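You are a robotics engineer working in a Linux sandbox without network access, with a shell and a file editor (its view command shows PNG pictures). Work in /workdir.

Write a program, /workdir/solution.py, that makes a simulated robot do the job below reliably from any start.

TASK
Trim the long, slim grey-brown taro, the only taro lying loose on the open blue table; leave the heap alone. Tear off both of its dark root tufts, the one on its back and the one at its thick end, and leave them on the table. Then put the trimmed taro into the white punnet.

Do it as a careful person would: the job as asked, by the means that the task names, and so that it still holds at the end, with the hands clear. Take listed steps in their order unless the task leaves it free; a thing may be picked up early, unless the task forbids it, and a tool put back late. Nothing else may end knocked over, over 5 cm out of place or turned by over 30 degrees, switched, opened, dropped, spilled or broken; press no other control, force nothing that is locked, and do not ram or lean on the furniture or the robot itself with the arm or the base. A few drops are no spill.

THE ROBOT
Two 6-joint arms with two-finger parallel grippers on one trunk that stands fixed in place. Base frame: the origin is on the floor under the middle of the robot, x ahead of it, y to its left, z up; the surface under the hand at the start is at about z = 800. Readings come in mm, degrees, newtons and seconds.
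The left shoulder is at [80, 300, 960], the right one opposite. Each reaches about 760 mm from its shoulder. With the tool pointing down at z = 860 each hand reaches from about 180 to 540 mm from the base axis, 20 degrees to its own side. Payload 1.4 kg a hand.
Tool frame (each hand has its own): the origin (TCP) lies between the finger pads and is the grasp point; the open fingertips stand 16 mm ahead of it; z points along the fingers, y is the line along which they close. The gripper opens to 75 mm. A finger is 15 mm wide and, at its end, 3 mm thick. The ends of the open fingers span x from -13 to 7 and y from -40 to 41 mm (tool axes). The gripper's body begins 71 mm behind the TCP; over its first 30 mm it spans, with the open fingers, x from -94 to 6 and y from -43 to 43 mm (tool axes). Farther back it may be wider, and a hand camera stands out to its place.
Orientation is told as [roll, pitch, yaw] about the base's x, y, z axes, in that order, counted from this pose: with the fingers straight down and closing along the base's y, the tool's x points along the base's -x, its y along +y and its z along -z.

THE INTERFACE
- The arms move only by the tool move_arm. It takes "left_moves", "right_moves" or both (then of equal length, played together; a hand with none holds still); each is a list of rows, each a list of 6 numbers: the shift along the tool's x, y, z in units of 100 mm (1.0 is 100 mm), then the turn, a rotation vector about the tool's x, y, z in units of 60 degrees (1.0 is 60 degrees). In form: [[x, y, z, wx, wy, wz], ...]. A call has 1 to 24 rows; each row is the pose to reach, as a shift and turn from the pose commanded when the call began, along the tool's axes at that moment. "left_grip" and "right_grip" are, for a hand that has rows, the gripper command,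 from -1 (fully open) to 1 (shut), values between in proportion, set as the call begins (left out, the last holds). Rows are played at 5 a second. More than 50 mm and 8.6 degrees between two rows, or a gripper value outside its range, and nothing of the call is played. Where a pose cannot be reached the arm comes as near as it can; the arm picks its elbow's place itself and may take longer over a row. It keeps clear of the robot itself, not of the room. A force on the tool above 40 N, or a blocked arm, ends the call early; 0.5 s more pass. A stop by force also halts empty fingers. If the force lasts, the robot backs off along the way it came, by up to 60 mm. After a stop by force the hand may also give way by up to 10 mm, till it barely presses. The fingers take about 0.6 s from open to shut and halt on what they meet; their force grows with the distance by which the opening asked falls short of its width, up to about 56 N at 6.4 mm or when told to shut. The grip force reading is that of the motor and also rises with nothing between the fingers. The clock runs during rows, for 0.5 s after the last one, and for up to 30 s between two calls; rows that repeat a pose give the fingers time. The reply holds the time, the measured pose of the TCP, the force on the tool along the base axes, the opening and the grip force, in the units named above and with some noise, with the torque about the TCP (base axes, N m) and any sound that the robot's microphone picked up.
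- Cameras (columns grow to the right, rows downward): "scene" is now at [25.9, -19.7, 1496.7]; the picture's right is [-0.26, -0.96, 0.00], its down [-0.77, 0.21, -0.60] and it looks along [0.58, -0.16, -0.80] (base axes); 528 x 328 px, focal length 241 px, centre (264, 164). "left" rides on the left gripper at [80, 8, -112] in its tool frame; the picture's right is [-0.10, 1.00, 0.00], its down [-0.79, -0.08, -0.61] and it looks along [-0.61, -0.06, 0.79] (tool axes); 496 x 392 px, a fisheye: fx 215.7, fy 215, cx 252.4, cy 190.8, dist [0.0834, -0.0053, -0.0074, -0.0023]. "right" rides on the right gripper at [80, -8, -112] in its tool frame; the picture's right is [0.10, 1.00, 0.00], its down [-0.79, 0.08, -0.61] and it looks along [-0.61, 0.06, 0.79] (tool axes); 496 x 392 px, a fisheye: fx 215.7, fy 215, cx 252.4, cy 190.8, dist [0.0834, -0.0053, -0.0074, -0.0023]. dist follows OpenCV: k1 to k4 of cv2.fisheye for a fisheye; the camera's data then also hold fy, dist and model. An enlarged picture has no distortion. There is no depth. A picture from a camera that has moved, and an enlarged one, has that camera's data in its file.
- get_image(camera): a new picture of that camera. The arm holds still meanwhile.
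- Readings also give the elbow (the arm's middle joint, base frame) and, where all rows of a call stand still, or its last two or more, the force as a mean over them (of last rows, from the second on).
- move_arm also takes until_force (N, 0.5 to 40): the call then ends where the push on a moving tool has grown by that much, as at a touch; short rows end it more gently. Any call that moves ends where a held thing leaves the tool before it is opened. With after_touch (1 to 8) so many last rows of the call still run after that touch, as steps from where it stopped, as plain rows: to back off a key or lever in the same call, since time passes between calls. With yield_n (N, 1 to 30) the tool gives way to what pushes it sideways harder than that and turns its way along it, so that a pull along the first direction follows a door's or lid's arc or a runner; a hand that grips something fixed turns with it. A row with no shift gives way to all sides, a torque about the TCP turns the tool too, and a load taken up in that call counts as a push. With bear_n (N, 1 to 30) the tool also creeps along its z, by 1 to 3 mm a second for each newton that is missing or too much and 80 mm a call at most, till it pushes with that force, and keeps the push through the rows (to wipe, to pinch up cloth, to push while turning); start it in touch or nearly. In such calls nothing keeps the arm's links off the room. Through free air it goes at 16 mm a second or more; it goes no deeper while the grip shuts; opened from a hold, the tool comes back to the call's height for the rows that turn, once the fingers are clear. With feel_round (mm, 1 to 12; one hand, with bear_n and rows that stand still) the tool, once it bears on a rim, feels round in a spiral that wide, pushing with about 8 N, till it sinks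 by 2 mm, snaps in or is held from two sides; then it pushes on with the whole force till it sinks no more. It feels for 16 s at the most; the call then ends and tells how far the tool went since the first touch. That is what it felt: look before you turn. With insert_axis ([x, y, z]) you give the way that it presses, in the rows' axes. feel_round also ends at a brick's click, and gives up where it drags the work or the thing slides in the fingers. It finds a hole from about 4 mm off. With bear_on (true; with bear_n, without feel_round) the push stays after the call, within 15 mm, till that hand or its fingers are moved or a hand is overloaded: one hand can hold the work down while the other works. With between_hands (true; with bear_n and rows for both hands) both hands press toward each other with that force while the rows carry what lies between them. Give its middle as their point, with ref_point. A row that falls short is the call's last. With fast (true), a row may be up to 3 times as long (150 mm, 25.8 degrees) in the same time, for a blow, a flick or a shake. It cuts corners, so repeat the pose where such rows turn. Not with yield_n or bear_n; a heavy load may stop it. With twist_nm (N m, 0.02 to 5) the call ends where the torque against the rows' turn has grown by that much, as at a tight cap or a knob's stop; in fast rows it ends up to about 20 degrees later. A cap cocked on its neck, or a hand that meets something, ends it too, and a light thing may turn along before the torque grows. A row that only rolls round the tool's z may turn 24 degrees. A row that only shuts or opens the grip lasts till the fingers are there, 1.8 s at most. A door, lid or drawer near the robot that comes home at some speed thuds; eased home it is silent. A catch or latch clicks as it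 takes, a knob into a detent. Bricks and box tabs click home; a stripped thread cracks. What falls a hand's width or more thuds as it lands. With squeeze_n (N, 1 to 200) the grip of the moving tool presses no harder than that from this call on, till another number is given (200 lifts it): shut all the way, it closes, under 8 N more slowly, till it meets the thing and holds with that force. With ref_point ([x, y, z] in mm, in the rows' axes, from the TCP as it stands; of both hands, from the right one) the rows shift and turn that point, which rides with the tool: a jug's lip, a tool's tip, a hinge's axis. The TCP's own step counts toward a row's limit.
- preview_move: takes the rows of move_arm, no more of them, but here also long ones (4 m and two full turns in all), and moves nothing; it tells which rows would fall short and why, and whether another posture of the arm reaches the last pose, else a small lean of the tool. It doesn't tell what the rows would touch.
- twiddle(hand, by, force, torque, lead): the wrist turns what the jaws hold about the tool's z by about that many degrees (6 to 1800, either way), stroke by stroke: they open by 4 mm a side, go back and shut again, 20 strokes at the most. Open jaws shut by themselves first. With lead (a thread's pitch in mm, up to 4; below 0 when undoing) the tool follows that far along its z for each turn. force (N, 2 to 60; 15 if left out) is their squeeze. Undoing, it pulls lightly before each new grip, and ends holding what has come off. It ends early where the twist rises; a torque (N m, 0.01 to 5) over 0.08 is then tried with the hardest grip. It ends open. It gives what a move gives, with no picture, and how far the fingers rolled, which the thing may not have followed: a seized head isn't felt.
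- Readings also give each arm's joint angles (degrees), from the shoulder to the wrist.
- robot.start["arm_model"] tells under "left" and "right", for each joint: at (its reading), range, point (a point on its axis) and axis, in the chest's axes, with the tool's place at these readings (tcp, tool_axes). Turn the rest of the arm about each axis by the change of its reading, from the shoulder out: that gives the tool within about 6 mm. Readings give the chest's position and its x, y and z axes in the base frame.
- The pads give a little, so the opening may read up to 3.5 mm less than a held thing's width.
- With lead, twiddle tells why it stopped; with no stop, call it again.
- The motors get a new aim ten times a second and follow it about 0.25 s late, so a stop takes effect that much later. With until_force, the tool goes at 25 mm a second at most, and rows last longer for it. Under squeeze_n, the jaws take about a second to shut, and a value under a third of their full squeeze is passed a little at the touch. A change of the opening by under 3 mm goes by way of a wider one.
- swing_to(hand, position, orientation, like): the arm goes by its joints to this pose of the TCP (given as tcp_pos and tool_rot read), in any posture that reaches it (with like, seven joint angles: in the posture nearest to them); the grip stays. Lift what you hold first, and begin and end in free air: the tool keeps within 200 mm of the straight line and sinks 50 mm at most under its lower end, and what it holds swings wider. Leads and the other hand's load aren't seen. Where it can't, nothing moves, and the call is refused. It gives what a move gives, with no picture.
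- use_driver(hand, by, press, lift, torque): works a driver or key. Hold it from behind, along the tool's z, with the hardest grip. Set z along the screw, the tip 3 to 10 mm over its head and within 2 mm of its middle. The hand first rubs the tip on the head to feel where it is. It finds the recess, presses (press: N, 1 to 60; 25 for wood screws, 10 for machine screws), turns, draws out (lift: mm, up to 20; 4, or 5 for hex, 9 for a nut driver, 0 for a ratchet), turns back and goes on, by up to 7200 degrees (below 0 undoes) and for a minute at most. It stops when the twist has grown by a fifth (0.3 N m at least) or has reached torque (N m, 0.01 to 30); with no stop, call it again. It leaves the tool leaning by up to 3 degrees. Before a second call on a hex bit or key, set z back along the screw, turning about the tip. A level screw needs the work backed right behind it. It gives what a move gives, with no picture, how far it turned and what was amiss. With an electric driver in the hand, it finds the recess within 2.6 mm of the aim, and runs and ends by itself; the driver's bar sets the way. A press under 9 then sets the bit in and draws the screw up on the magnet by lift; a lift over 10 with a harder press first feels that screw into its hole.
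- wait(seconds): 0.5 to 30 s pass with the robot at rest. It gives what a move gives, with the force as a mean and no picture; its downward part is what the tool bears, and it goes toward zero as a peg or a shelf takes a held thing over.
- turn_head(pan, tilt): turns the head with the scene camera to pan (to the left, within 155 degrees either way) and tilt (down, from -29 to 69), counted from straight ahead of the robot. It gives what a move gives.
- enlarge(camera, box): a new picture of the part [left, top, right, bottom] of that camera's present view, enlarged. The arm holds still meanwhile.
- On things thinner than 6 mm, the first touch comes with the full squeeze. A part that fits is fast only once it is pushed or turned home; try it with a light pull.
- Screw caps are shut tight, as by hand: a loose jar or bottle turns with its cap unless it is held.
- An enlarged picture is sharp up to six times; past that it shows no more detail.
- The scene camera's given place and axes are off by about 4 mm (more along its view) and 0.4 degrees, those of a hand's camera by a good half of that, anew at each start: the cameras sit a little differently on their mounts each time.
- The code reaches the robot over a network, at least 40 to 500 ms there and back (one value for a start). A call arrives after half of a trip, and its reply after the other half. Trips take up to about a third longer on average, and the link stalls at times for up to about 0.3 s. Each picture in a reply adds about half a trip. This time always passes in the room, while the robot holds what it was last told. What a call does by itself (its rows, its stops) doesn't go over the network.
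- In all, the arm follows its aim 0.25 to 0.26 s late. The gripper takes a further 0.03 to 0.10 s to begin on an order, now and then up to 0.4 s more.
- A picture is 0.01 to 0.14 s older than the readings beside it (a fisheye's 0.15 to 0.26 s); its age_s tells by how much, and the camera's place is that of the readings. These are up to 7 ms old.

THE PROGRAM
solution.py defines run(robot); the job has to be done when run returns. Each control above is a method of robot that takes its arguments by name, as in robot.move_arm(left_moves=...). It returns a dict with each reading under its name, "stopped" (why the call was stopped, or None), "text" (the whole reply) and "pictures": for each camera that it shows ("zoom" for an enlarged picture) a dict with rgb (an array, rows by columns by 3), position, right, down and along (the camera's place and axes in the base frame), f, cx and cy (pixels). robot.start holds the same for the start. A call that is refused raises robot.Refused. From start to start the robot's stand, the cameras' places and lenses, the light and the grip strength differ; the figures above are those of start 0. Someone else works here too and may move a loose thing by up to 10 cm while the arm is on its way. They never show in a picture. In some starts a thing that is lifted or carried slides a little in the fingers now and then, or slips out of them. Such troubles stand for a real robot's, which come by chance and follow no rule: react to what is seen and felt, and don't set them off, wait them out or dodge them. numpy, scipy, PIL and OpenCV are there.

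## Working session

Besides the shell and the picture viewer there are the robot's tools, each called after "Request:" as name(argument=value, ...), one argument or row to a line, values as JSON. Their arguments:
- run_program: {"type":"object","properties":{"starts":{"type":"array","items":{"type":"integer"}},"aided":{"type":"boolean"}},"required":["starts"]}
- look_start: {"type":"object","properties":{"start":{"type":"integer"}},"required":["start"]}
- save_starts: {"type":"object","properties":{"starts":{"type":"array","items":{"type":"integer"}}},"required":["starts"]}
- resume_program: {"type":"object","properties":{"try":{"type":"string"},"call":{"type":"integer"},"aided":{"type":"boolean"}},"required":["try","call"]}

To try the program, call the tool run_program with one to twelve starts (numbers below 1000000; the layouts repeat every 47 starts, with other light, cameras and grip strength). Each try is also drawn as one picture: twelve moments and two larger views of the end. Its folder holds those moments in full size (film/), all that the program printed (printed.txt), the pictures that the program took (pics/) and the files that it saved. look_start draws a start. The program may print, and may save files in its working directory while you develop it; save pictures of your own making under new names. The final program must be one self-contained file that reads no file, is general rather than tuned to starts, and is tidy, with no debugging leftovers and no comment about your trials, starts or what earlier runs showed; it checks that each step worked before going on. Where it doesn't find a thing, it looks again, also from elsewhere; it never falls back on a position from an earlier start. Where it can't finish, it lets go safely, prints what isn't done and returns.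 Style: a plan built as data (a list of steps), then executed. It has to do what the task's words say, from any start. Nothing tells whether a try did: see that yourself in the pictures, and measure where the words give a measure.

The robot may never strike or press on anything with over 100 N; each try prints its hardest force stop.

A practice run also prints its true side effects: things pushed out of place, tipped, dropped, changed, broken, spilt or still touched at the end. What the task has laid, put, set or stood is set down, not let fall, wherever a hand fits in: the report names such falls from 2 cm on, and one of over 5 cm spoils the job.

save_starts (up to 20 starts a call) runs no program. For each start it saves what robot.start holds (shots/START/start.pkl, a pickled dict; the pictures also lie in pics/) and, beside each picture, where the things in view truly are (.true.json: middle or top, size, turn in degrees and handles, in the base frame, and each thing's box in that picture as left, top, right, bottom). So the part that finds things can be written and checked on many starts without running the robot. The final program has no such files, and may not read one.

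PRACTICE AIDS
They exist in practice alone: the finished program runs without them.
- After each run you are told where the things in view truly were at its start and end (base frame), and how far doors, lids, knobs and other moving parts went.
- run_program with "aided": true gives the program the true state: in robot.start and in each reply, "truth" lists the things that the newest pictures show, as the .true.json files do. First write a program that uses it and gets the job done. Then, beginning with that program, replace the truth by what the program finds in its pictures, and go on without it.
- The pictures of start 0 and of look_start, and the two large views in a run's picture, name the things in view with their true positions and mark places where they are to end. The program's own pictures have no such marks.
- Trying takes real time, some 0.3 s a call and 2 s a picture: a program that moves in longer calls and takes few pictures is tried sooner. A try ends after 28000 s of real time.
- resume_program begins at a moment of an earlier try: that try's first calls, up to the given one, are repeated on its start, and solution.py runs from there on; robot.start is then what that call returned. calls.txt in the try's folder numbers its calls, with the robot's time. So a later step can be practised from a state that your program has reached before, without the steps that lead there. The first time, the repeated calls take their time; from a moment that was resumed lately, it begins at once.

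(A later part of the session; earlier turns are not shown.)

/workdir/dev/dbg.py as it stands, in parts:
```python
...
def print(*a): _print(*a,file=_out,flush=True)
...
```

View /tmp/m.png

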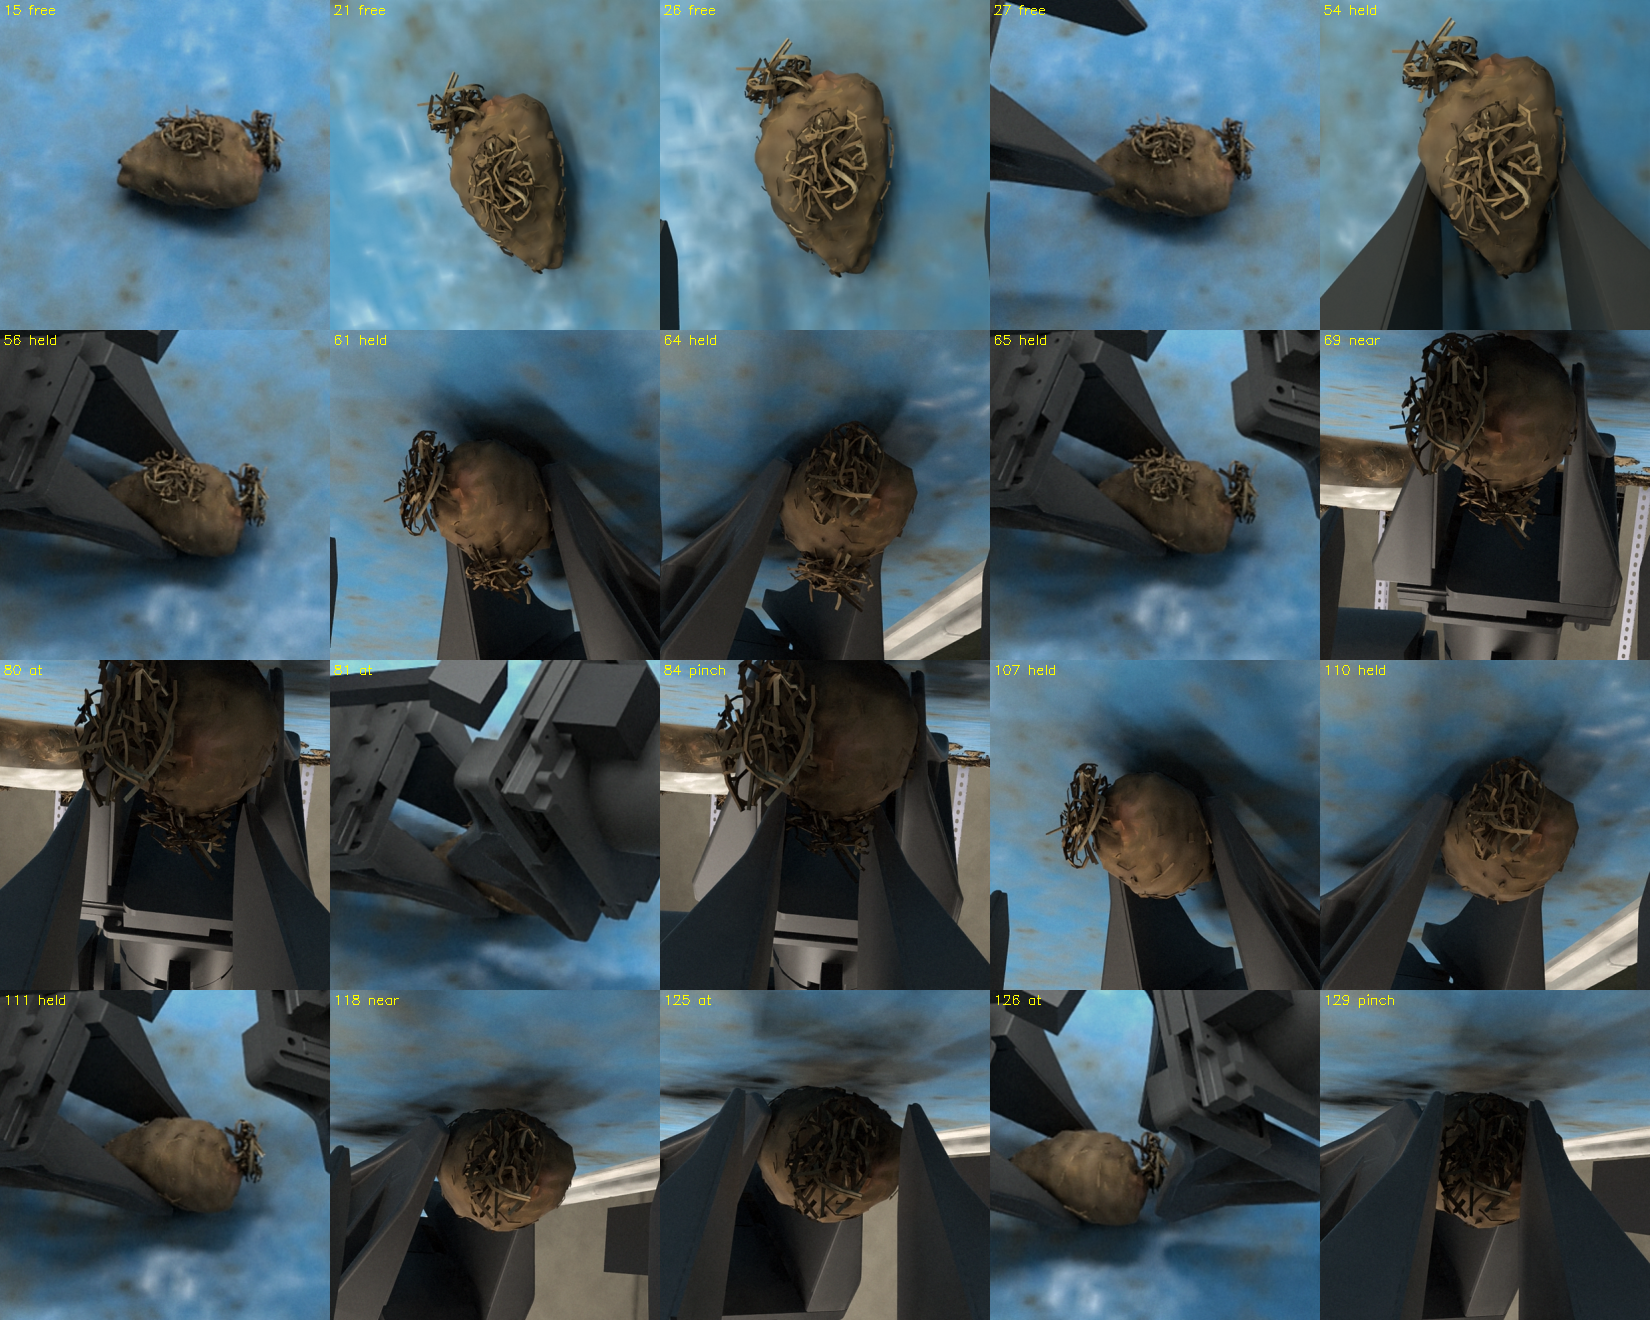

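```bash
cd /workdir; ls; ls dev; wc -l dev/*.py; cat dev/p1_geometry.py
```

```text
dev
pics
runs
shots
solution.py
start0
common.py
dbg.py
kin.py
lib0.py
loc0.py
mont.py
p1_geometry.py
p2_pictures.py
p3_robot.py
pinch.py
sh.py
t1.py
t2.py
tr.py
   13 dev/common.py
   32 dev/dbg.py
   58 dev/kin.py
   38 dev/lib0.py
  112 dev/loc0.py
   15 dev/mont.py
  112 dev/p1_geometry.py
  198 dev/p2_pictures.py
  153 dev/p3_robot.py
   16 dev/pinch.py
   16 dev/sh.py
   70 dev/t1.py
    9 dev/t2.py
   10 dev/tr.py
  852 total
import itertools

import cv2
import numpy as np
from scipy.optimize import least_squares
from scipy.spatial.transform import Rotation

TABLE_Z = 800.0
UP = np.array([0.0, 0.0, 1.0])


class Trouble(Exception):
    """A step did not work out."""


# ------------------------------------------------------------------ geometry

def unit(v):
    return v / (np.linalg.norm(v, axis=-1, keepdims=True) + 1e-12)


def turn(vector):
    """Rotation matrix of a rotation vector in radians."""
    return cv2.Rodrigues(np.asarray(vector, float))[0]


def turn_of(matrix):
    return Rotation.from_matrix(matrix).as_rotvec()


def tool_axes(azimuth, slope, roll=0.0):
    """Axes of a tool that points towards azimuth and by slope below the level (degrees)."""
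    return Rotation.from_euler("ZYZ", [azimuth, slope + 90, roll], degrees=True).as_matrix()


def azimuth_of(v):
    return np.degrees(np.arctan2(v[1], v[0]))


class Pose:
    """A place p and axes R in the base frame."""

    def __init__(self, p, R):
        self.p, self.R = np.array(p, float), np.array(R, float)

    def __matmul__(self, other):
        return Pose(self.outer(other.p), self.R @ other.R)

    def inverse(self):
        return Pose(-self.p @ self.R, self.R.T)

    def outer(self, points):
        return np.asarray(points) @ self.R.T + self.p

    def inner(self, points):
        return (np.asarray(points) - self.p) @ self.R

    def shifted(self, shift):
        return Pose(self.p + shift, self.R)

    def nudged(self, twist):
        return Pose(self.p + twist[:3], turn(twist[3:]) @ self.R)

    def twist_to(self, other):
        return np.r_[other.p - self.p, turn_of(other.R @ self.R.T)]


class Chain:
    """Forward and inverse kinematics of one arm."""

    def __init__(self, start, side):
        model = start["arm_model"][side]
        chest = Pose(start["chest position"], np.transpose(start["chest axes"]))
        self.joints = real = [i for i, (low, high) in enumerate(model["range"]) if high > low]
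        self.home = np.radians(model["at"])[real]
        self.low, self.high = np.radians(model["range"])[real].T
        self.points = chest.outer(np.array(model["point"])[real])
        self.axes = unit(np.array(model["axis"])[real] @ chest.R.T)
        self.tool = chest @ Pose(model["tcp"], turn(turn_of(np.transpose(model["tool_axes"]))))

    def forward(self, q):
        """The tool's pose, its Jacobian and the joints' places."""
        R, t = np.eye(3), np.zeros(3)
        points, axes = np.empty((6, 3)), np.empty((6, 3))
        for i in range(6):
            points[i], axes[i] = R @ self.points[i] + t, R @ self.axes[i]
            R = R @ turn(self.axes[i] * (q[i] - self.home[i]))
            t = points[i] - R @ self.points[i]
        pose = Pose(t, R) @ self.tool
        return pose, np.vstack([np.cross(axes, pose.p - points).T, axes.T]), points

    def solve(self, goal, q, bounded=True):
        """Joint angles near q that reach goal, or None."""
        weight = np.array([1, 1, 1, 150, 150, 150.0])
        for _ in range(30):
            pose, jacobian, _ = self.forward(q)
            error, jacobian = weight * pose.twist_to(goal), weight[:, None] * jacobian
            if np.linalg.norm(error) < 0.03:
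                return q
            step = np.linalg.solve(jacobian.T @ jacobian + 30 * np.eye(6), jacobian.T @ error)
            moved = q + step * min(1.0, 0.5 / np.abs(step).max())
            moved = np.clip(moved, self.low, self.high) if bounded else moved
            if np.abs(moved - q).max() < 1e-5:
                break
            q = moved
        return None if bounded else q

    def margin(self, q):
        """Degrees left to the nearest joint stop."""
        return np.degrees(np.minimum(q - self.low, self.high - q).min())
```

```bash
cd /workdir; cat dev/p2_pictures.py
```

```text
# ------------------------------------------------------------------ pictures

def blur(image, sigma):
    return cv2.GaussianBlur(np.asarray(image, np.float32), (0, 0), sigma)


def sample(image, pixels):
    pixels = np.clip(pixels, -1e4, 1e4).astype(np.float32)
    return cv2.remap(np.asarray(image, np.float32), pixels[..., 0], pixels[..., 1], cv2.INTER_LINEAR)


def disc(radius):
    return cv2.getStructuringElement(cv2.MORPH_ELLIPSE, (2 * int(round(radius)) + 1,) * 2)


class View:
    """A picture with its camera; pose overrides the camera's place as read."""

    ANGLES = np.linspace(0, 1.45, 300)

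    def __init__(self, picture, pose=None):
        self.picture, self.rgb = picture, np.asarray(picture["rgb"])
        axes = np.transpose([picture["right"], picture["down"], picture["along"]])
        self.pose = pose or Pose(picture["position"], turn(turn_of(axes)))
        self.focal = np.array([picture["f"], picture.get("fy", picture["f"])])
        self.centre = np.array([picture["cx"], picture["cy"]]) - 0.5
        self.fisheye = picture["dist"] if picture.get("model") == "fisheye" else None
        self.size = np.array(self.rgb.shape[1::-1])

    def _bend(self, angle):
        return angle * np.polyval([*self.fisheye[::-1], 1.0], angle ** 2)

    def project(self, points):
        local = self.pose.inner(points)
        if self.fisheye is None:
            return self.centre + self.focal * local[..., :2] / np.maximum(local[..., 2:], 1e-3)
        angle = np.arctan2(np.linalg.norm(local[..., :2], axis=-1, keepdims=True), local[..., 2:])
        return self.centre + self.focal * unit(local[..., :2]) * self._bend(np.minimum(angle, self.ANGLES[-1]))

    def rays(self, pixels):
        flat = (np.asarray(pixels, float) - self.centre) / self.focal
        radius = np.linalg.norm(flat, axis=-1, keepdims=True)
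        if self.fisheye is None:
            angle = np.arctan(radius)
        else:
            angle = np.interp(radius, self._bend(self.ANGLES), self.ANGLES)
        return np.concatenate([unit(flat) * np.sin(angle), np.cos(angle)], -1) @ self.pose.R.T

    def on_level(self, pixels, z):
        rays = self.rays(pixels)
        return self.pose.p + rays * (z - self.pose.p[2]) / np.minimum(rays[..., 2:], -1e-3)

    def pixels(self):
        return np.dstack(np.meshgrid(*map(np.arange, self.size))).astype(float)

    def scale(self, point):
        """Pixels per millimetre across the line of sight at point."""
        across = unit(np.cross(point - self.pose.p, self.pose.R[:, 1]))
        return float(np.linalg.norm(self.project(point + across) - self.project(point)))

    def box(self, points):
        """The part of the picture that holds points, as enlarge takes it."""
        pixels = self.project(points)
        low = np.clip(pixels.min(0), 0, self.size - 16)
        high = np.clip(pixels.max(0), low + 16, self.size)
        return [int(x) for x in (*low, *high)]

    def tones(self, sigma=0.8):
        """Blueness (log of blue over red) and brightness."""
        rgb = blur(self.rgb, sigma) + 4
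        return np.log(rgb[..., 2] / rgb[..., 0]), rgb.mean(2)

    def bare_table(self):
        """Blueness, and the mask of what is well lit table top."""
        blueness, brightness = self.tones()
        blue = blueness > 0.3
        lit = brightness > 0.5 * (np.median(brightness[blue]) if blue.any() else 255)
        return blueness, lit & (blur(blue & lit, 6) > 0.15)


class Camera:
    """One of the robot's cameras, with its colours and brightness balanced on the table top."""

    def __init__(self, robot, name):
        self.robot, self.name, self.gains = robot, name, np.ones(3, np.float32)
        self.view = self.picture()
        x, y, _ = np.moveaxis(self.view.on_level(self.view.pixels(), TABLE_Z), -1, 0)
        blueness, brightness = (tone[(400 < x) & (x < 750) & (abs(y) < 450)] for tone in self.view.tones())
        lit = brightness > 0.6 * np.percentile(brightness, 75)
        cast = np.percentile(blueness[lit], 90) - 0.65
        self.gains = (np.exp([cast / 2, 0, -cast / 2]) * 160 / np.median(brightness[lit])).astype(np.float32)
        self.view = self._balanced(self.view.picture, self.view.pose)

    def _balanced(self, picture, pose):
        return View({**picture, "rgb": np.asarray(picture["rgb"]) * self.gains}, pose)

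    def picture(self, pose=None):
        """A new picture; it becomes the present view."""
        self.view = self._balanced(self.robot.get_image(camera=self.name)["pictures"][self.name], pose)
        return self.view

    def closeup(self, point, radius):
        """An enlarged picture of the ball round point, for a camera that has not moved since its present view."""
        sight = np.asarray(point, float) - self.view.pose.p
        across = unit(np.cross(sight, self.view.pose.R[:, 1]))
        along = unit(np.cross(sight, across))
        box = self.view.box(point + radius * np.array([across, -across, along, -along]))
        return self._balanced(self.robot.enlarge(camera=self.name, box=box)["pictures"]["zoom"], self.view.pose)


class TableMap:
    """The stains of the table top as the head sees them; hand cameras are placed against it."""

    CORNER, CELL, SHAPE = np.array([200.0, -500.0]), 1.25, (880, 560)
    ROUNDS = ((20, 40, 20, 5.0), (16, 10, 16, 2.0), (14, 4, 12, 1.0))  # patch, reach, spacing, tolerance

    def __init__(self):
        self.blueness = np.zeros(self.SHAPE, np.float32)
        self.known = np.zeros(self.SHAPE, bool)

    def add(self, view):
        xy = self.CORNER + self.CELL * np.dstack(np.meshgrid(*map(np.arange, self.SHAPE[::-1])))
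        pixels = view.project(np.dstack([xy, np.full(self.SHAPE, TABLE_Z)]))
        blueness, bare = view.bare_table()
        new = (sample(bare, pixels) > 0.99) & ~self.known
        self.blueness[new] = sample(blueness, pixels)[new]
        self.known |= new

    def _render(self, view):
        pixels = view.pixels()
        cells = (view.on_level(pixels, TABLE_Z)[..., :2] - self.CORNER) / self.CELL
        return sample(self.blueness, cells), (sample(self.known, cells) > 0.9) & (view.rays(pixels)[..., 2] < -0.15)

    @staticmethod
    def _detail(image, mask):
        fine, coarse = (blur(image * mask, s) / (blur(mask, s) + 1e-3) for s in (1.2, 8))
        return (fine - coarse) * mask

    @staticmethod
    def _match(expected, seen, usable, half, reach, spacing):
        """Pairs of pixels that show the same patch of table."""
        seen = np.pad(seen, reach)
        pairs = []
        for y, x in itertools.product(*(range(half, n - half, spacing) for n in expected.shape)):
            patch = np.s_[y - half:y + half + 1, x - half:x + half + 1]
            if usable[patch].mean() < 0.9 or expected[patch].std() < 0.015:
                continue
            window = seen[y - half:y + half + 1 + 2 * reach, x - half:x + half + 1 + 2 * reach]
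            score = cv2.matchTemplate(window, expected[patch], cv2.TM_CCOEFF_NORMED)
            _, best, _, (i, j) = cv2.minMaxLoc(score)
            if best > 0.55 and 0 < i < 2 * reach and 0 < j < 2 * reach:
                di, dj = (0.5 * (a - c) / min(a - 2 * b + c, -1e-6)
                          for a, b, c in (score[j, i - 1:i + 2], score[j - 1:j + 2, i]))
                pairs.append([(x, y), (x + i - reach + di, y + j - reach + dj)])
        return np.array(pairs).reshape(-1, 2, 2)

    def locate(self, view):
        """The camera's true pose, or None if too little of the table is recognised."""
        blueness, bare = view.bare_table()
        seen = self._detail(blueness, bare)
        for half, reach, spacing, tolerance in self.ROUNDS:
            rendered, known = self._render(view)
            pairs = self._match(self._detail(rendered, known), seen, known & bare, half, reach, spacing)
            if len(pairs) < 10:
                return None
            points = view.on_level(pairs[:, 0], TABLE_Z)

            def misses(twist):
                return View(view.picture, view.pose.nudged(twist)).project(points) - pairs[:, 1]

            def cost(twist):
                return np.r_[misses(twist).ravel() / tolerance, twist[:3] / 15, twist[3:] / 0.1]

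            twist = np.zeros(6)
            for width in (2.4, 0.6):
                twist = least_squares(cost, twist, loss="cauchy", f_scale=width, x_scale=[1] * 3 + [0.01] * 3).x
            agreeing = np.linalg.norm(misses(twist), axis=1) < 1.5
            view = View(view.picture, view.pose.nudged(twist))
        return view.pose if agreeing.sum() >= max(25, 0.4 * len(agreeing)) else None


def find_fingertip(view, expected):
    """The pixel of the apex of the dark finger that should end at the point expected, or None."""
    scale, (u, v) = view.scale(expected), view.project(expected)
    left, top = int(u - 14 * scale), int(v - 12 * scale)
    if min(left, top) < 0:
        return None
    window = view.tones()[1][top:int(v + 20 * scale), left:int(u + 14 * scale)]
    dark = window < (0.65 * np.percentile(window, 8) + 0.35 * np.percentile(window, 70))
    dark = cv2.morphologyEx(dark.astype(np.uint8), cv2.MORPH_OPEN, disc(0.4 * scale))
    _, labels = cv2.connectedComponents(dark)
    if not labels[-1].any():
        return None
    rows, columns = np.nonzero(labels == np.bincount(labels[-1][labels[-1] > 0]).argmax())
    apex = np.array([columns[rows <= rows.min() + 0.6 * scale].mean() + left, rows.min() + top])
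    return apex if np.linalg.norm(apex - (u, v)) < 9 * scale else None
```

```bash
cd /workdir; cat dev/p3_robot.py; cat dev/dbg.py; cat dev/t1.py
```

```text
# ------------------------------------------------------------------ the robot

class Hand:
    """One arm. Poses are true ones: the readings, corrected by what its camera saw of the table."""

    FULL_OPENING = 75.0
    FRICTION_LAG = np.radians([0.25, 0.65, 0.5, 0.4, 0.35, 0.35])
    JOINT_DOUBT = np.radians([0.7, 0.7, 0.7, 2.5, 2.5, 3.0])

    def __init__(self, rig, side):
        self.rig, self.side = rig, side
        self.chain = Chain(rig.robot.start, side)
        self.q, self.lag = self.chain.home, np.zeros(6)
        self.bias = np.zeros(9)  # six joint offsets and a shift
        self.doubt = np.diag(np.r_[self.JOINT_DOUBT, 8.0, 8.0, 4.0] ** 2)
        self.take_readings()
        self.q_seen = self.q
        self.camera = Camera(rig.robot, side)
        self.mount = self.read.inverse() @ self.camera.view.pose

    def reading(self, name):
        return self.rig.readings[f"{self.side}_{name}"]

    @property
    def opening(self):
        return self.reading("gripper_width")

    def take_readings(self):
        turned = Rotation.from_euler("xyz", self.reading("tool_rot"), degrees=True).as_matrix()
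        self.read = Pose(self.reading("tcp_pos"), turned @ np.diag([-1.0, 1.0, -1.0]))
        angles = np.radians(self.reading("joint angles"))[self.chain.joints]
        self.q = self.chain.solve(self.read, angles, bounded=False)

    def pose_at(self, q):
        return self.chain.forward(q + self.bias[:6])[0].shifted(self.bias[6:])

    @property
    def pose(self):
        return self.pose_at(self.q)

    def joints_for(self, goal, near=None):
        """The joint readings at which the tool is truly at goal, or None."""
        offsets = self.bias[:6]
        q = self.chain.solve(goal.shifted(-self.bias[6:]), (self.q if near is None else near) + offsets)
        return None if q is None else q - offsets

    def calibrate(self):
        """Find where the camera sits on the hand from the open fingertips."""
        self.camera.picture(self.pose @ self.mount)
        view = self.camera.closeup(self.pose.outer([0, 0, 10]), 56)
        tips = self.pose.outer([[5.2, y * (self.opening / 2 + 2.0), 16.0] for y in (-1, 1)])
        found = [find_fingertip(view, tip) for tip in tips]
        if any(apex is None for apex in found):
            return False
        fit = least_squares(lambda x: (view.project(tips - self.pose.R @ x) - found).ravel(), np.zeros(3))
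        if np.abs(fit.fun).max() > 2.5 or np.linalg.norm(fit.x) > 12:
            return False
        self.mount = self.mount.shifted(fit.x)
        return True

    def look(self):
        """Take a picture and correct the pose by it; False if the table was not recognised."""
        view = self.camera.picture(self.pose @ self.mount)
        located = self.rig.map.locate(view)
        if located is None:
            return False
        view.pose = located
        travel = min(1.0, np.abs(self.q - self.q_seen).max() / 0.6) + 0.1
        self.doubt += np.diag(np.r_[0.25 * self.JOINT_DOUBT, 1.5, 1.5, 1.5] ** 2) * travel ** 2
        gains = np.hstack([self.chain.forward(self.q + self.bias[:6])[1], np.eye(6, 3)])
        noise = np.diag([0.1] * 3 + [0.001] * 3) ** 2
        kalman = self.doubt @ gains.T @ np.linalg.inv(gains @ self.doubt @ gains.T + noise)
        for _ in range(3):
            self.bias = self.bias + kalman @ self.pose.twist_to(located @ self.mount.inverse())
        self.doubt = self.doubt - kalman @ gains @ self.doubt
        self.q_seen = self.q
        return True

    def _play(self, commands, **options):
        """Play joint commands as rows; returns why the call stopped, or None."""
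        start = self.q + self.lag
        origin = self.chain.forward(start)[0].inverse()
        poses = [origin @ self.chain.forward(q)[0] for q in commands]
        rows = [[*(pose.p / 100).tolist(), *(np.degrees(turn_of(pose.R)) / 60).tolist()] for pose in poses]
        reply = self.rig.call("move_arm", **{f"{self.side}_moves": rows}, **options)
        self.lag = np.zeros(6) if reply["stopped"] else commands[-1] - self.q
        return reply["stopped"]

    def follow(self, path, **options):
        """Go through joint positions, a row each, leading the joints by their friction."""
        commands, lag, before = [], self.lag, self.q
        for q in path:
            limit = np.maximum(self.FRICTION_LAG, np.abs(lag) - 0.25 * np.abs(q - before))
            lag = np.clip(lag + 1.0 * (q - before), -limit, limit)
            commands.append(q + lag)
            before = q
        for first in range(0, len(commands), 24):
            stopped = self._play(commands[first:first + 24], **options)
            if stopped:
                return stopped
        return None

    def line_to(self, goal, step):
        """Joint positions along the straight way to goal, step millimetres apart, or None."""
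        start, twist = self.pose, self.pose.twist_to(goal)
        count = int(max(np.linalg.norm(twist[:3]) / step, np.linalg.norm(twist[3:]) / min(0.1, step / 100))) + 2
        path = [self.q]
        for i in range(count):
            path.append(self.joints_for(start.nudged(twist * (i + 1) / count), path[-1]))
            if path[-1] is None:
                return None
        return path[1:]

    def move(self, goal, step=15.0, within=None, **options):
        """Go straight to goal; with within (mm), creep on until the tool is that near."""
        for _ in range(6):
            path = self.line_to(goal, step)
            if path is None:
                raise Trouble(f"the {self.side} hand cannot reach {np.round(goal.p)}")
            stopped = self.follow(path, **options)
            if stopped:
                raise Trouble(f"the {self.side} hand was stopped: {stopped}")
            if within is None or np.linalg.norm(goal.p - self.pose.p) <= within:
                break

    def grip(self, opening, squeeze=200):
        """Open the fingers to opening (mm); 0 shuts them with the force squeeze (N)."""
        command = float(np.clip(1 - 2 * opening / self.FULL_OPENING, -1, 1))
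        self._play([self.q + self.lag] * (5 if opening == 0 else 3), squeeze_n=squeeze,
                   **{f"{self.side}_grip": command})
        return self.opening


class Rig:
    """The robot: its head, its two hands and the latest readings."""

    def __init__(self, robot):
        self.robot, self.readings = robot, robot.start
        self.map = TableMap()
        robot.turn_head(pan=5, tilt=55)
        self.head = Camera(robot, "scene")
        self.left, self.right = self.hands = Hand(self, "left"), Hand(self, "right")

    def call(self, name, **arguments):
        self.readings = getattr(self.robot, name)(**arguments)
        for hand in self.hands:
            hand.take_readings()
        return self.readings

    def other(self, hand):
        return self.left if hand is self.right else self.right


import pickle, time
np.set_printoptions(precision=1,suppress=True,linewidth=200)
_out=open('out.txt','w'); _print=print
def print(*a): _print(*a,file=_out,flush=True)
class Spy:
    def __init__(s,robot):
        s._r=robot; s.start=robot.start; s.Refused=robot.Refused; s.log=[('start',{},robot.start)]; s.notes=[]
    def __getattr__(s,name):
        f=getattr(s._r,name)
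        def g(**kw):
            r=f(**kw); s.log.append((name,kw,r)); return r
        return g
    def save(s,extra=None): pickle.dump(([(n,k,{a:b for a,b in r.items() if a!='pictures'}) for n,k,r in s.log],s.notes,extra),open('log.pkl','wb'))
def truth(r,n):
    t=[t for t in r.get('truth',[]) if n in t['name']]
    return t[0] if t else None
def tru(rig):
    r=rig.robot.get_image(camera='scene')
    return {n:(t['centre'],t['yaw'],t['tilt']) for n in ('stray taro','top root','side root') if (t:=truth(r,n))}
def st(h,goal=None):
    e='' if goal is None else f'err {goal.R.T@(h.pose.p-goal.p)}'
    return f"[{len(h.rig.robot.log)-1}] {h.side} p {h.pose.p} {e} F {h.reading('contact_force')} w {h.opening} gf {h.reading('gripper_force')} {h.rig.readings['stopped']}"
def begin(robot):
    spy=Spy(robot); rig=Rig(spy)
    for P,r in [((470,170,800),140),((470,-60,800),140),((520,50,800),320)]: rig.map.add(rig.head.closeup(P,r))
    for h in rig.hands:
        print('calib',h.calibrate(),h.mount.p,h.look(),np.degrees(h.bias[:6]),h.bias[6:])
    return spy,rig
def keep(rig,tag,view,**k):
    r=rig.robot.log[-1][2]
    rig.robot.notes.append(dict(tag=tag,call=len(rig.robot.log)-1,picture={**view.picture,'rgb':np.clip(view.rgb,0,255).astype(np.uint8)},pose=(view.pose.p,view.pose.R),hands={h.side:(h.pose.p,h.pose.R,h.opening) for h in rig.hands},truth=r.get('truth'),**k))
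    return view
def run(robot):
    spy,rig=begin(robot)
    try: go(spy,rig)
    except Trouble as e: print('TROUBLE',e)
    finally: spy.save()
def offset(rig,c):
    v=keep(rig,'free',rig.head.closeup(c,70)); b,br=v.tones()
    m=cv2.morphologyEx((b<-0.1).astype(np.uint8),cv2.MORPH_OPEN,disc(3))
    n,lab,stats,cen=cv2.connectedComponentsWithStats(m); i=1+stats[1:,4].argmax()
    return (v.on_level(cen[i],822)-c)*[1,1,0]
def go(spy,rig):
    L,R=rig.left,rig.right
    def T(n):
        t=tru(rig); return np.array(t[n][0])+off
    def yaw(): return tru(rig)['stray taro'][1]
    off=np.zeros(3); c=T('stray taro'); raw=offset(rig,c)
    off=raw-[-2.4,-4,0]; c=c+off; print('off',off)
    pun=np.array(truth(spy.get_image(camera='scene'),'punnet')['centre'])+off
    keep(rig,'punnet',rig.head.closeup(pun,130))
    for _ in range(3):
        az=yaw(); f=tool_axes(az,0)[:,2]
        G=Pose(c-7*f+[0,0,6],tool_axes(az-3,56,180))
        pre=G.shifted(-20*f+[0,0,55])
        L.move(Pose(c+[-30,60,100],tool_axes(-100,70,180)),25); print(L.look()); keep(rig,'free',L.camera.closeup(c,55))
        L.move(pre,20,within=2); print(L.look(),st(L,pre)); keep(rig,'free',L.camera.closeup(c,50)); keep(rig,'free',rig.head.closeup(c,70))
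        c2=T('stray taro')
        if np.linalg.norm(c2-c)<3: break
        print('MOVED',c2-c,tru(rig)); c=c2
    L.move(G,6,within=1.2); print(L.look(),st(L,G)); L.move(G,6,within=1.2)
    L.grip(0); print(st(L,G),tru(rig))
    W=Pose([pun[0]-200,70,823.5],tool_axes(-103,56,180))
    L.move(L.pose.shifted([0,0,12]),5); L.move(W.shifted([0,0,12]),12,within=2); print(L.look(),st(L,W),tru(rig))
    L.move(W,4,within=1.2); print(L.look(),st(L,W),tru(rig))
    keep(rig,'held',L.camera.closeup(T('stray taro'),45)); keep(rig,'held',rig.head.closeup(T('stray taro'),70))
    for name,az,el,grasp,drop in (('top root',70,27,[0,0,7],[-15,-120]),('side root',104,40,[-7,0,8],[15,-160])):
        c=T('stray taro'); R.grip(75)
        for a,e,d,h in ((45,55,75,75),(100,55,75,55)):
            R.move(Pose(c-d*tool_axes(a,0)[:,2]+[0,0,h],tool_axes(a,e)),25); print(R.look()); keep(rig,'held',R.camera.closeup(c,55))
        keep(rig,'held',rig.head.closeup(c,70))
        t=T(name); A=tool_axes(az,el); P=Pose(t-A@grasp,A)
        R.move(P.shifted(A@[0,0,-30]),12,within=1.5); print(R.look(),st(R,P)); keep(rig,'near',R.camera.closeup(t,45))
        R.grip(40)
        t=T(name); P=Pose(t-A@grasp,A)
        R.move(P,4,within=1.2); print(R.look(),st(R,P),tru(rig)); keep(rig,'at',R.camera.closeup(t,40)); keep(rig,'at',rig.head.closeup(t,70))
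        R.grip(0); print(rig.readings.get('heard'),st(R,P),tru(rig)); keep(rig,'pinch',R.camera.closeup(t,40))
        d=UP if name[0]=='t' else unit(-A[:,2]*[1,1,0.3])
        q=R.q+R.lag; C=R.pose_at(q); gap=L.pose.inner(R.pose.p)
        for k in range(7):
            path=[]
            for j in range(4):
                C=C.nudged(np.r_[3*d,A[:,2]*np.radians(2 if k<4 else 0)]); q=R.joints_for(C,q); path.append(q)
            R._play(path); g=np.linalg.norm(L.pose.inner(R.pose.p)-gap); print(k,rig.readings.get('heard'),round(g,1),st(R,P))
            if g>16: break
        print(st(L,W),tru(rig))
        D=Pose([*(W.p[:2]+drop),827],tool_axes(70,50))
        R.move(R.pose.shifted([0,-30,10]),10)
        R.move(D.shifted([0,0,30]),15); print(R.look(),st(R,D)); keep(rig,'torn',R.camera.closeup(R.pose.outer([0,0,10]),40)); keep(rig,'after',rig.head.closeup(T('stray taro'),70)); L.look(); keep(rig,'after',L.camera.closeup(T('stray taro'),45))
        R.move(D,5); print(st(R,D),tru(rig)); R.grip(45); R.move(D.shifted([0,0,50]),12); print(tru(rig))
    L.grip(70); L.move(L.pose.shifted([5,25,50]),8); keep(rig,'bare',L.camera.closeup(T('stray taro'),50)) if L.look() else 0; L.move(Pose([400,250,920],tool_axes(-90,60,180)),25); print(tru(rig))
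    c=T('stray taro'); A=tool_axes(yaw()+180,45); G=Pose(c+[0,0,3]-A@[0,0,4],A); R.grip(75)
    R.move(Pose(c+[-50,-50,80],tool_axes(40,60)),25); R.look(); keep(rig,'bare',R.camera.closeup(c,50))
    R.move(G.shifted(A@[0,0,-50]),20,within=2); print(R.look(),st(R,G)); keep(rig,'bare',R.camera.closeup(c,50)); keep(rig,'bare',rig.head.closeup(c,70))
    R.move(G,6,within=1.2); R.grip(0); print(st(R,G),tru(rig))
    R.move(R.pose.shifted([0,0,20]),6)
    pun=np.array(truth(spy.get_image(camera='scene'),'punnet')['centre'])+off
    A=tool_axes(22,42); Q=Pose([pun[0]-5,pun[1],829],A)
    R.move(Pose([pun[0]-130,pun[1]+20,890],A),20); print(R.look(),st(R,Q),tru(rig))
    R.move(Q.shifted([0,0,64]),15,within=2); print(R.look(),st(R,Q),tru(rig)); keep(rig,'over',rig.head.closeup(pun,130))
    R.move(Q,5); print(st(R,Q),tru(rig)); R.grip(55); R.move(R.pose.shifted([-15,0,75]),10); R.move(Pose([420,-250,930],tool_axes(0,70)),25); print(tru(rig))
    keep(rig,'end',rig.head.closeup(pun,130)); keep(rig,'end',rig.head.closeup(D.p,100))
```

```bash
cd /workdir; cat dev/sh.py; cat dev/tr.py; ls runs | tail -20; ls runs/023_start101; python3 - <<'E'
import pickle
log,notes,_=pickle.load(open('runs/023_start101/log.pkl','rb'))
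for i,n in enumerate(notes): print(i,n['tag'],n['call'],n['picture']['rgb'].shape, [round(x) for x in n['pose'][0]], round(n['picture']['f']))
print(notes[1]['truth'])
print(notes[1]['picture'].keys())
E
python3 dev/sh.py runs/023_start101 free held
```

```text
import sys,pickle,cv2,numpy as np
def sheet(ims,cols,path='/tmp/m.png',h=330):
    out=[]
    for lab,im in ims:
        im=np.clip(im,0,255).astype(np.uint8)
        if im.ndim==2: im=np.dstack([im]*3)
        if im.shape[1]>im.shape[0]*1.2:
            d=(im.shape[1]-im.shape[0])//2; im=im[:,d:d+im.shape[0]]
        im=cv2.resize(im,(h,h),interpolation=cv2.INTER_AREA)[...,::-1].copy()
        cv2.putText(im,str(lab),(3,14),0,0.45,(0,255,255),1); out.append(im)
    while len(out)%cols: out.append(np.zeros((h,h,3),np.uint8))
    cv2.imwrite(path,np.vstack([np.hstack(out[i:i+cols]) for i in range(0,len(out),cols)]))
if __name__=='__main__':
    log,notes,extra=pickle.load(open(f'/workdir/runs/{sys.argv[1]}/log.pkl','rb'))
    tags=sys.argv[2:]
    sheet([(f"{n['call']} {n['tag']}",n['picture']['rgb']) for n in notes if not tags or n['tag'] in tags],5)
import sys,pickle,numpy as np
log,notes,extra=pickle.load(open(f'/workdir/runs/{sys.argv[1]}/log.pkl','rb'))
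a=int(sys.argv[2]) if len(sys.argv)>2 else 0; b=int(sys.argv[3]) if len(sys.argv)>3 else 9999
for i,(n,k,r) in enumerate(log):
    if not a<=i<=b: continue
    T={t['name'].split()[-2] if 'tuft' not in t['name'] else t['name'][:4]:(*map(int,t['centre']),int(t['yaw']),t['tilt']) for t in r.get('truth') or [] if 'root' in t['name'] or 'stray' in t['name']}
    s=''
    if 'left_tcp_pos' in r:
        s=' '.join(f"{h[0].upper()} {r[h+'_tcp_pos']} F{r[h+'_contact_force']} w{r[h+'_gripper_width']}" for h in('left','right'))+f" {r.get('stopped') or ''} {r.get('sound','')}"
    print(i,n,[x[:7] for x in k if 'moves' in x] or k.get('camera',''),s,T or '')
018_start102
018_start103
018_start104
018_start105
018_start106
018_start107
018_start108
018_start109
018_start18
018_start43
019_start101
020_start104
021_start101
022_start104
023_start101
023_start102
023_start104
023_start109
023_start18
023_start43
calls.txt
film
film.png
log.pkl
out.txt
pics
printed.txt
solution.py
0 free 15 (328, 528, 3) [26, 6, 1494] 1871
1 punnet 17 (328, 528, 3) [26, 6, 1494] 1087
2 free 21 (496, 496, 3) [423, 91, 1044] 842
3 free 26 (496, 496, 3) [458, 90, 1012] 921
4 free 27 (328, 528, 3) [26, 6, 1494] 1871
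5 held 54 (496, 496, 3) [384, 66, 957] 730
6 held 56 (328, 528, 3) [26, 6, 1494] 1788
7 held 61 (496, 496, 3) [248, -92, 935] 1028
8 held 64 (496, 496, 3) [439, -141, 921] 1006
9 held 65 (328, 528, 3) [26, 6, 1494] 1788
10 near 69 (496, 496, 3) [339, -107, 841] 925
11 at 80 (496, 496, 3) [353, -77, 831] 863
12 at 81 (328, 528, 3) [26, 6, 1494] 1712
13 pinch 84 (496, 496, 3) [353, -77, 831] 863
14 torn 92 (496, 496, 3) [338, -183, 894] 894
15 after 94 (328, 528, 3) [26, 6, 1494] 1788
16 after 97 (496, 496, 3) [385, 67, 960] 736
17 held 107 (496, 496, 3) [251, -88, 942] 1009
18 held 110 (496, 496, 3) [442, -142, 923] 1014
19 held 111 (328, 528, 3) [26, 6, 1494] 1788
20 near 118 (496, 496, 3) [449, -141, 856] 940
21 at 125 (496, 496, 3) [446, -118, 838] 920
22 at 126 (328, 528, 3) [26, 6, 1494] 1788
23 pinch 129 (496, 496, 3) [446, -118, 838] 920
24 torn 136 (496, 496, 3) [363, -221, 894] 894
25 after 138 (328, 528, 3) [26, 6, 1494] 1788
26 after 141 (496, 496, 3) [386, 66, 961] 736
27 bare 151 (496, 496, 3) [390, 91, 1008] 874
28 bare 159 (496, 496, 3) [252, -82, 954] 1133
29 bare 162 (496, 496, 3) [377, -123, 881] 874
30 bare 163 (328, 528, 3) [26, 6, 1494] 1788
31 over 178 (328, 528, 3) [26, 6, 1494] 1087
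32 end 185 (328, 528, 3) [26, 6, 1494] 1087
33 end 186 (328, 528, 3) [26, 6, 1494] 1238
[{'name': 'slim grey stray taro', 'centre': [457.0, 76.0, 817.0], 'size': [63.0, 41.0, 39.0], 'yaw': -90.0, 'tilt': 17, 'foot_top_z': [788.0, 846.0]}, {'name': 'punnet', 'centre': [585.0, -130.0, 827.0], 'size': [180.0, 130.0, 55.0], 'yaw': -90.0, 'tilt': 0, 'foot_top_z': [800.0, 855.0]}, {'name': 'right work glove', 'centre': [420.0, -446.0, 804.0], 'size': [252.0, 139.0, 8.0], 'yaw': -94.0, 'tilt': 0, 'foot_top_z': [800.0, 808.0]}, {'name': 'mud cake', 'centre': [523.0, 463.0, 804.0], 'size': [52.0, 42.0, 8.0], 'yaw': -80.0, 'tilt': 0, 'foot_top_z': [800.0, 808.0]}, {'name': 'top root tuft', 'centre': [458.0, 74.0, 845.0], 'size': [31.0, 25.0, 13.0], 'yaw': -90.0, 'tilt': 17, 'foot_top_z': [833.0, 857.0]}, {'name': 'left work glove', 'centre': [604.0, -445.0, 804.0], 'size': [252.0, 139.0, 8.0], 'yaw': -87.0, 'tilt': 0, 'foot_top_z': [800.0, 808.0]}, {'name': 'side root tuft', 'centre': [469.0, 41.0, 823.0], 'size': [17.0, 21.0, 33.0], 'yaw': -90.0, 'tilt': 17, 'foot_top_z': [804.0, 842.0]}, {'name': 'mud cake', 'centre': [417.0, 594.0, 805.0], 'size': [104.0, 61.0, 10.0], 'yaw': -105.0, 'tilt': 0, 'foot_top_z': [800.0, 810.0]}, {'name': 'scrubbing brush', 'centre': [747.0, 291.0, 842.0], 'size': [163.0, 63.0, 84.0], 'yaw': -15.0, 'tilt': 0, 'foot_top_z': [800.0, 884.0], 'handles': [[738.0, 293.0, 875.0]]}, {'name': 'hand brush', 'centre': [770.0, -410.0, 839.0], 'size': [284.0, 36.0, 78.0], 'yaw': -86.0, 'tilt': 0, 'foot_top_z': [800.0, 878.0], 'handles': [[764.0, -326.0, 863.0]]}, {'name': 'muddy taro', 'centre': [804.0, 480.0, 818.0], 'size': [53.0, 43.0, 38.0], 'yaw': -50.0, 'tilt': 18, 'foot_top_z': [793.0, 844.0]}]
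dict_keys(['position', 'right', 'down', 'along', 'f', 'cx', 'cy', 'age_s', 'rgb'])Traceback (most recent call last):
  File "/workdir/dev/sh.py", line 14, in <module>
    log,notes,extra=pickle.load(open(f'/workdir/runs/{sys.argv[1]}/log.pkl','rb'))
                                ~~~~^^^^^^^^^^^^^^^^^^^^^^^^^^^^^^^^^^^^^^^^^^^^^
FileNotFoundError: [Errno 2] No such file or directory: '/workdir/runs/runs/023_start101/log.pkl'
```

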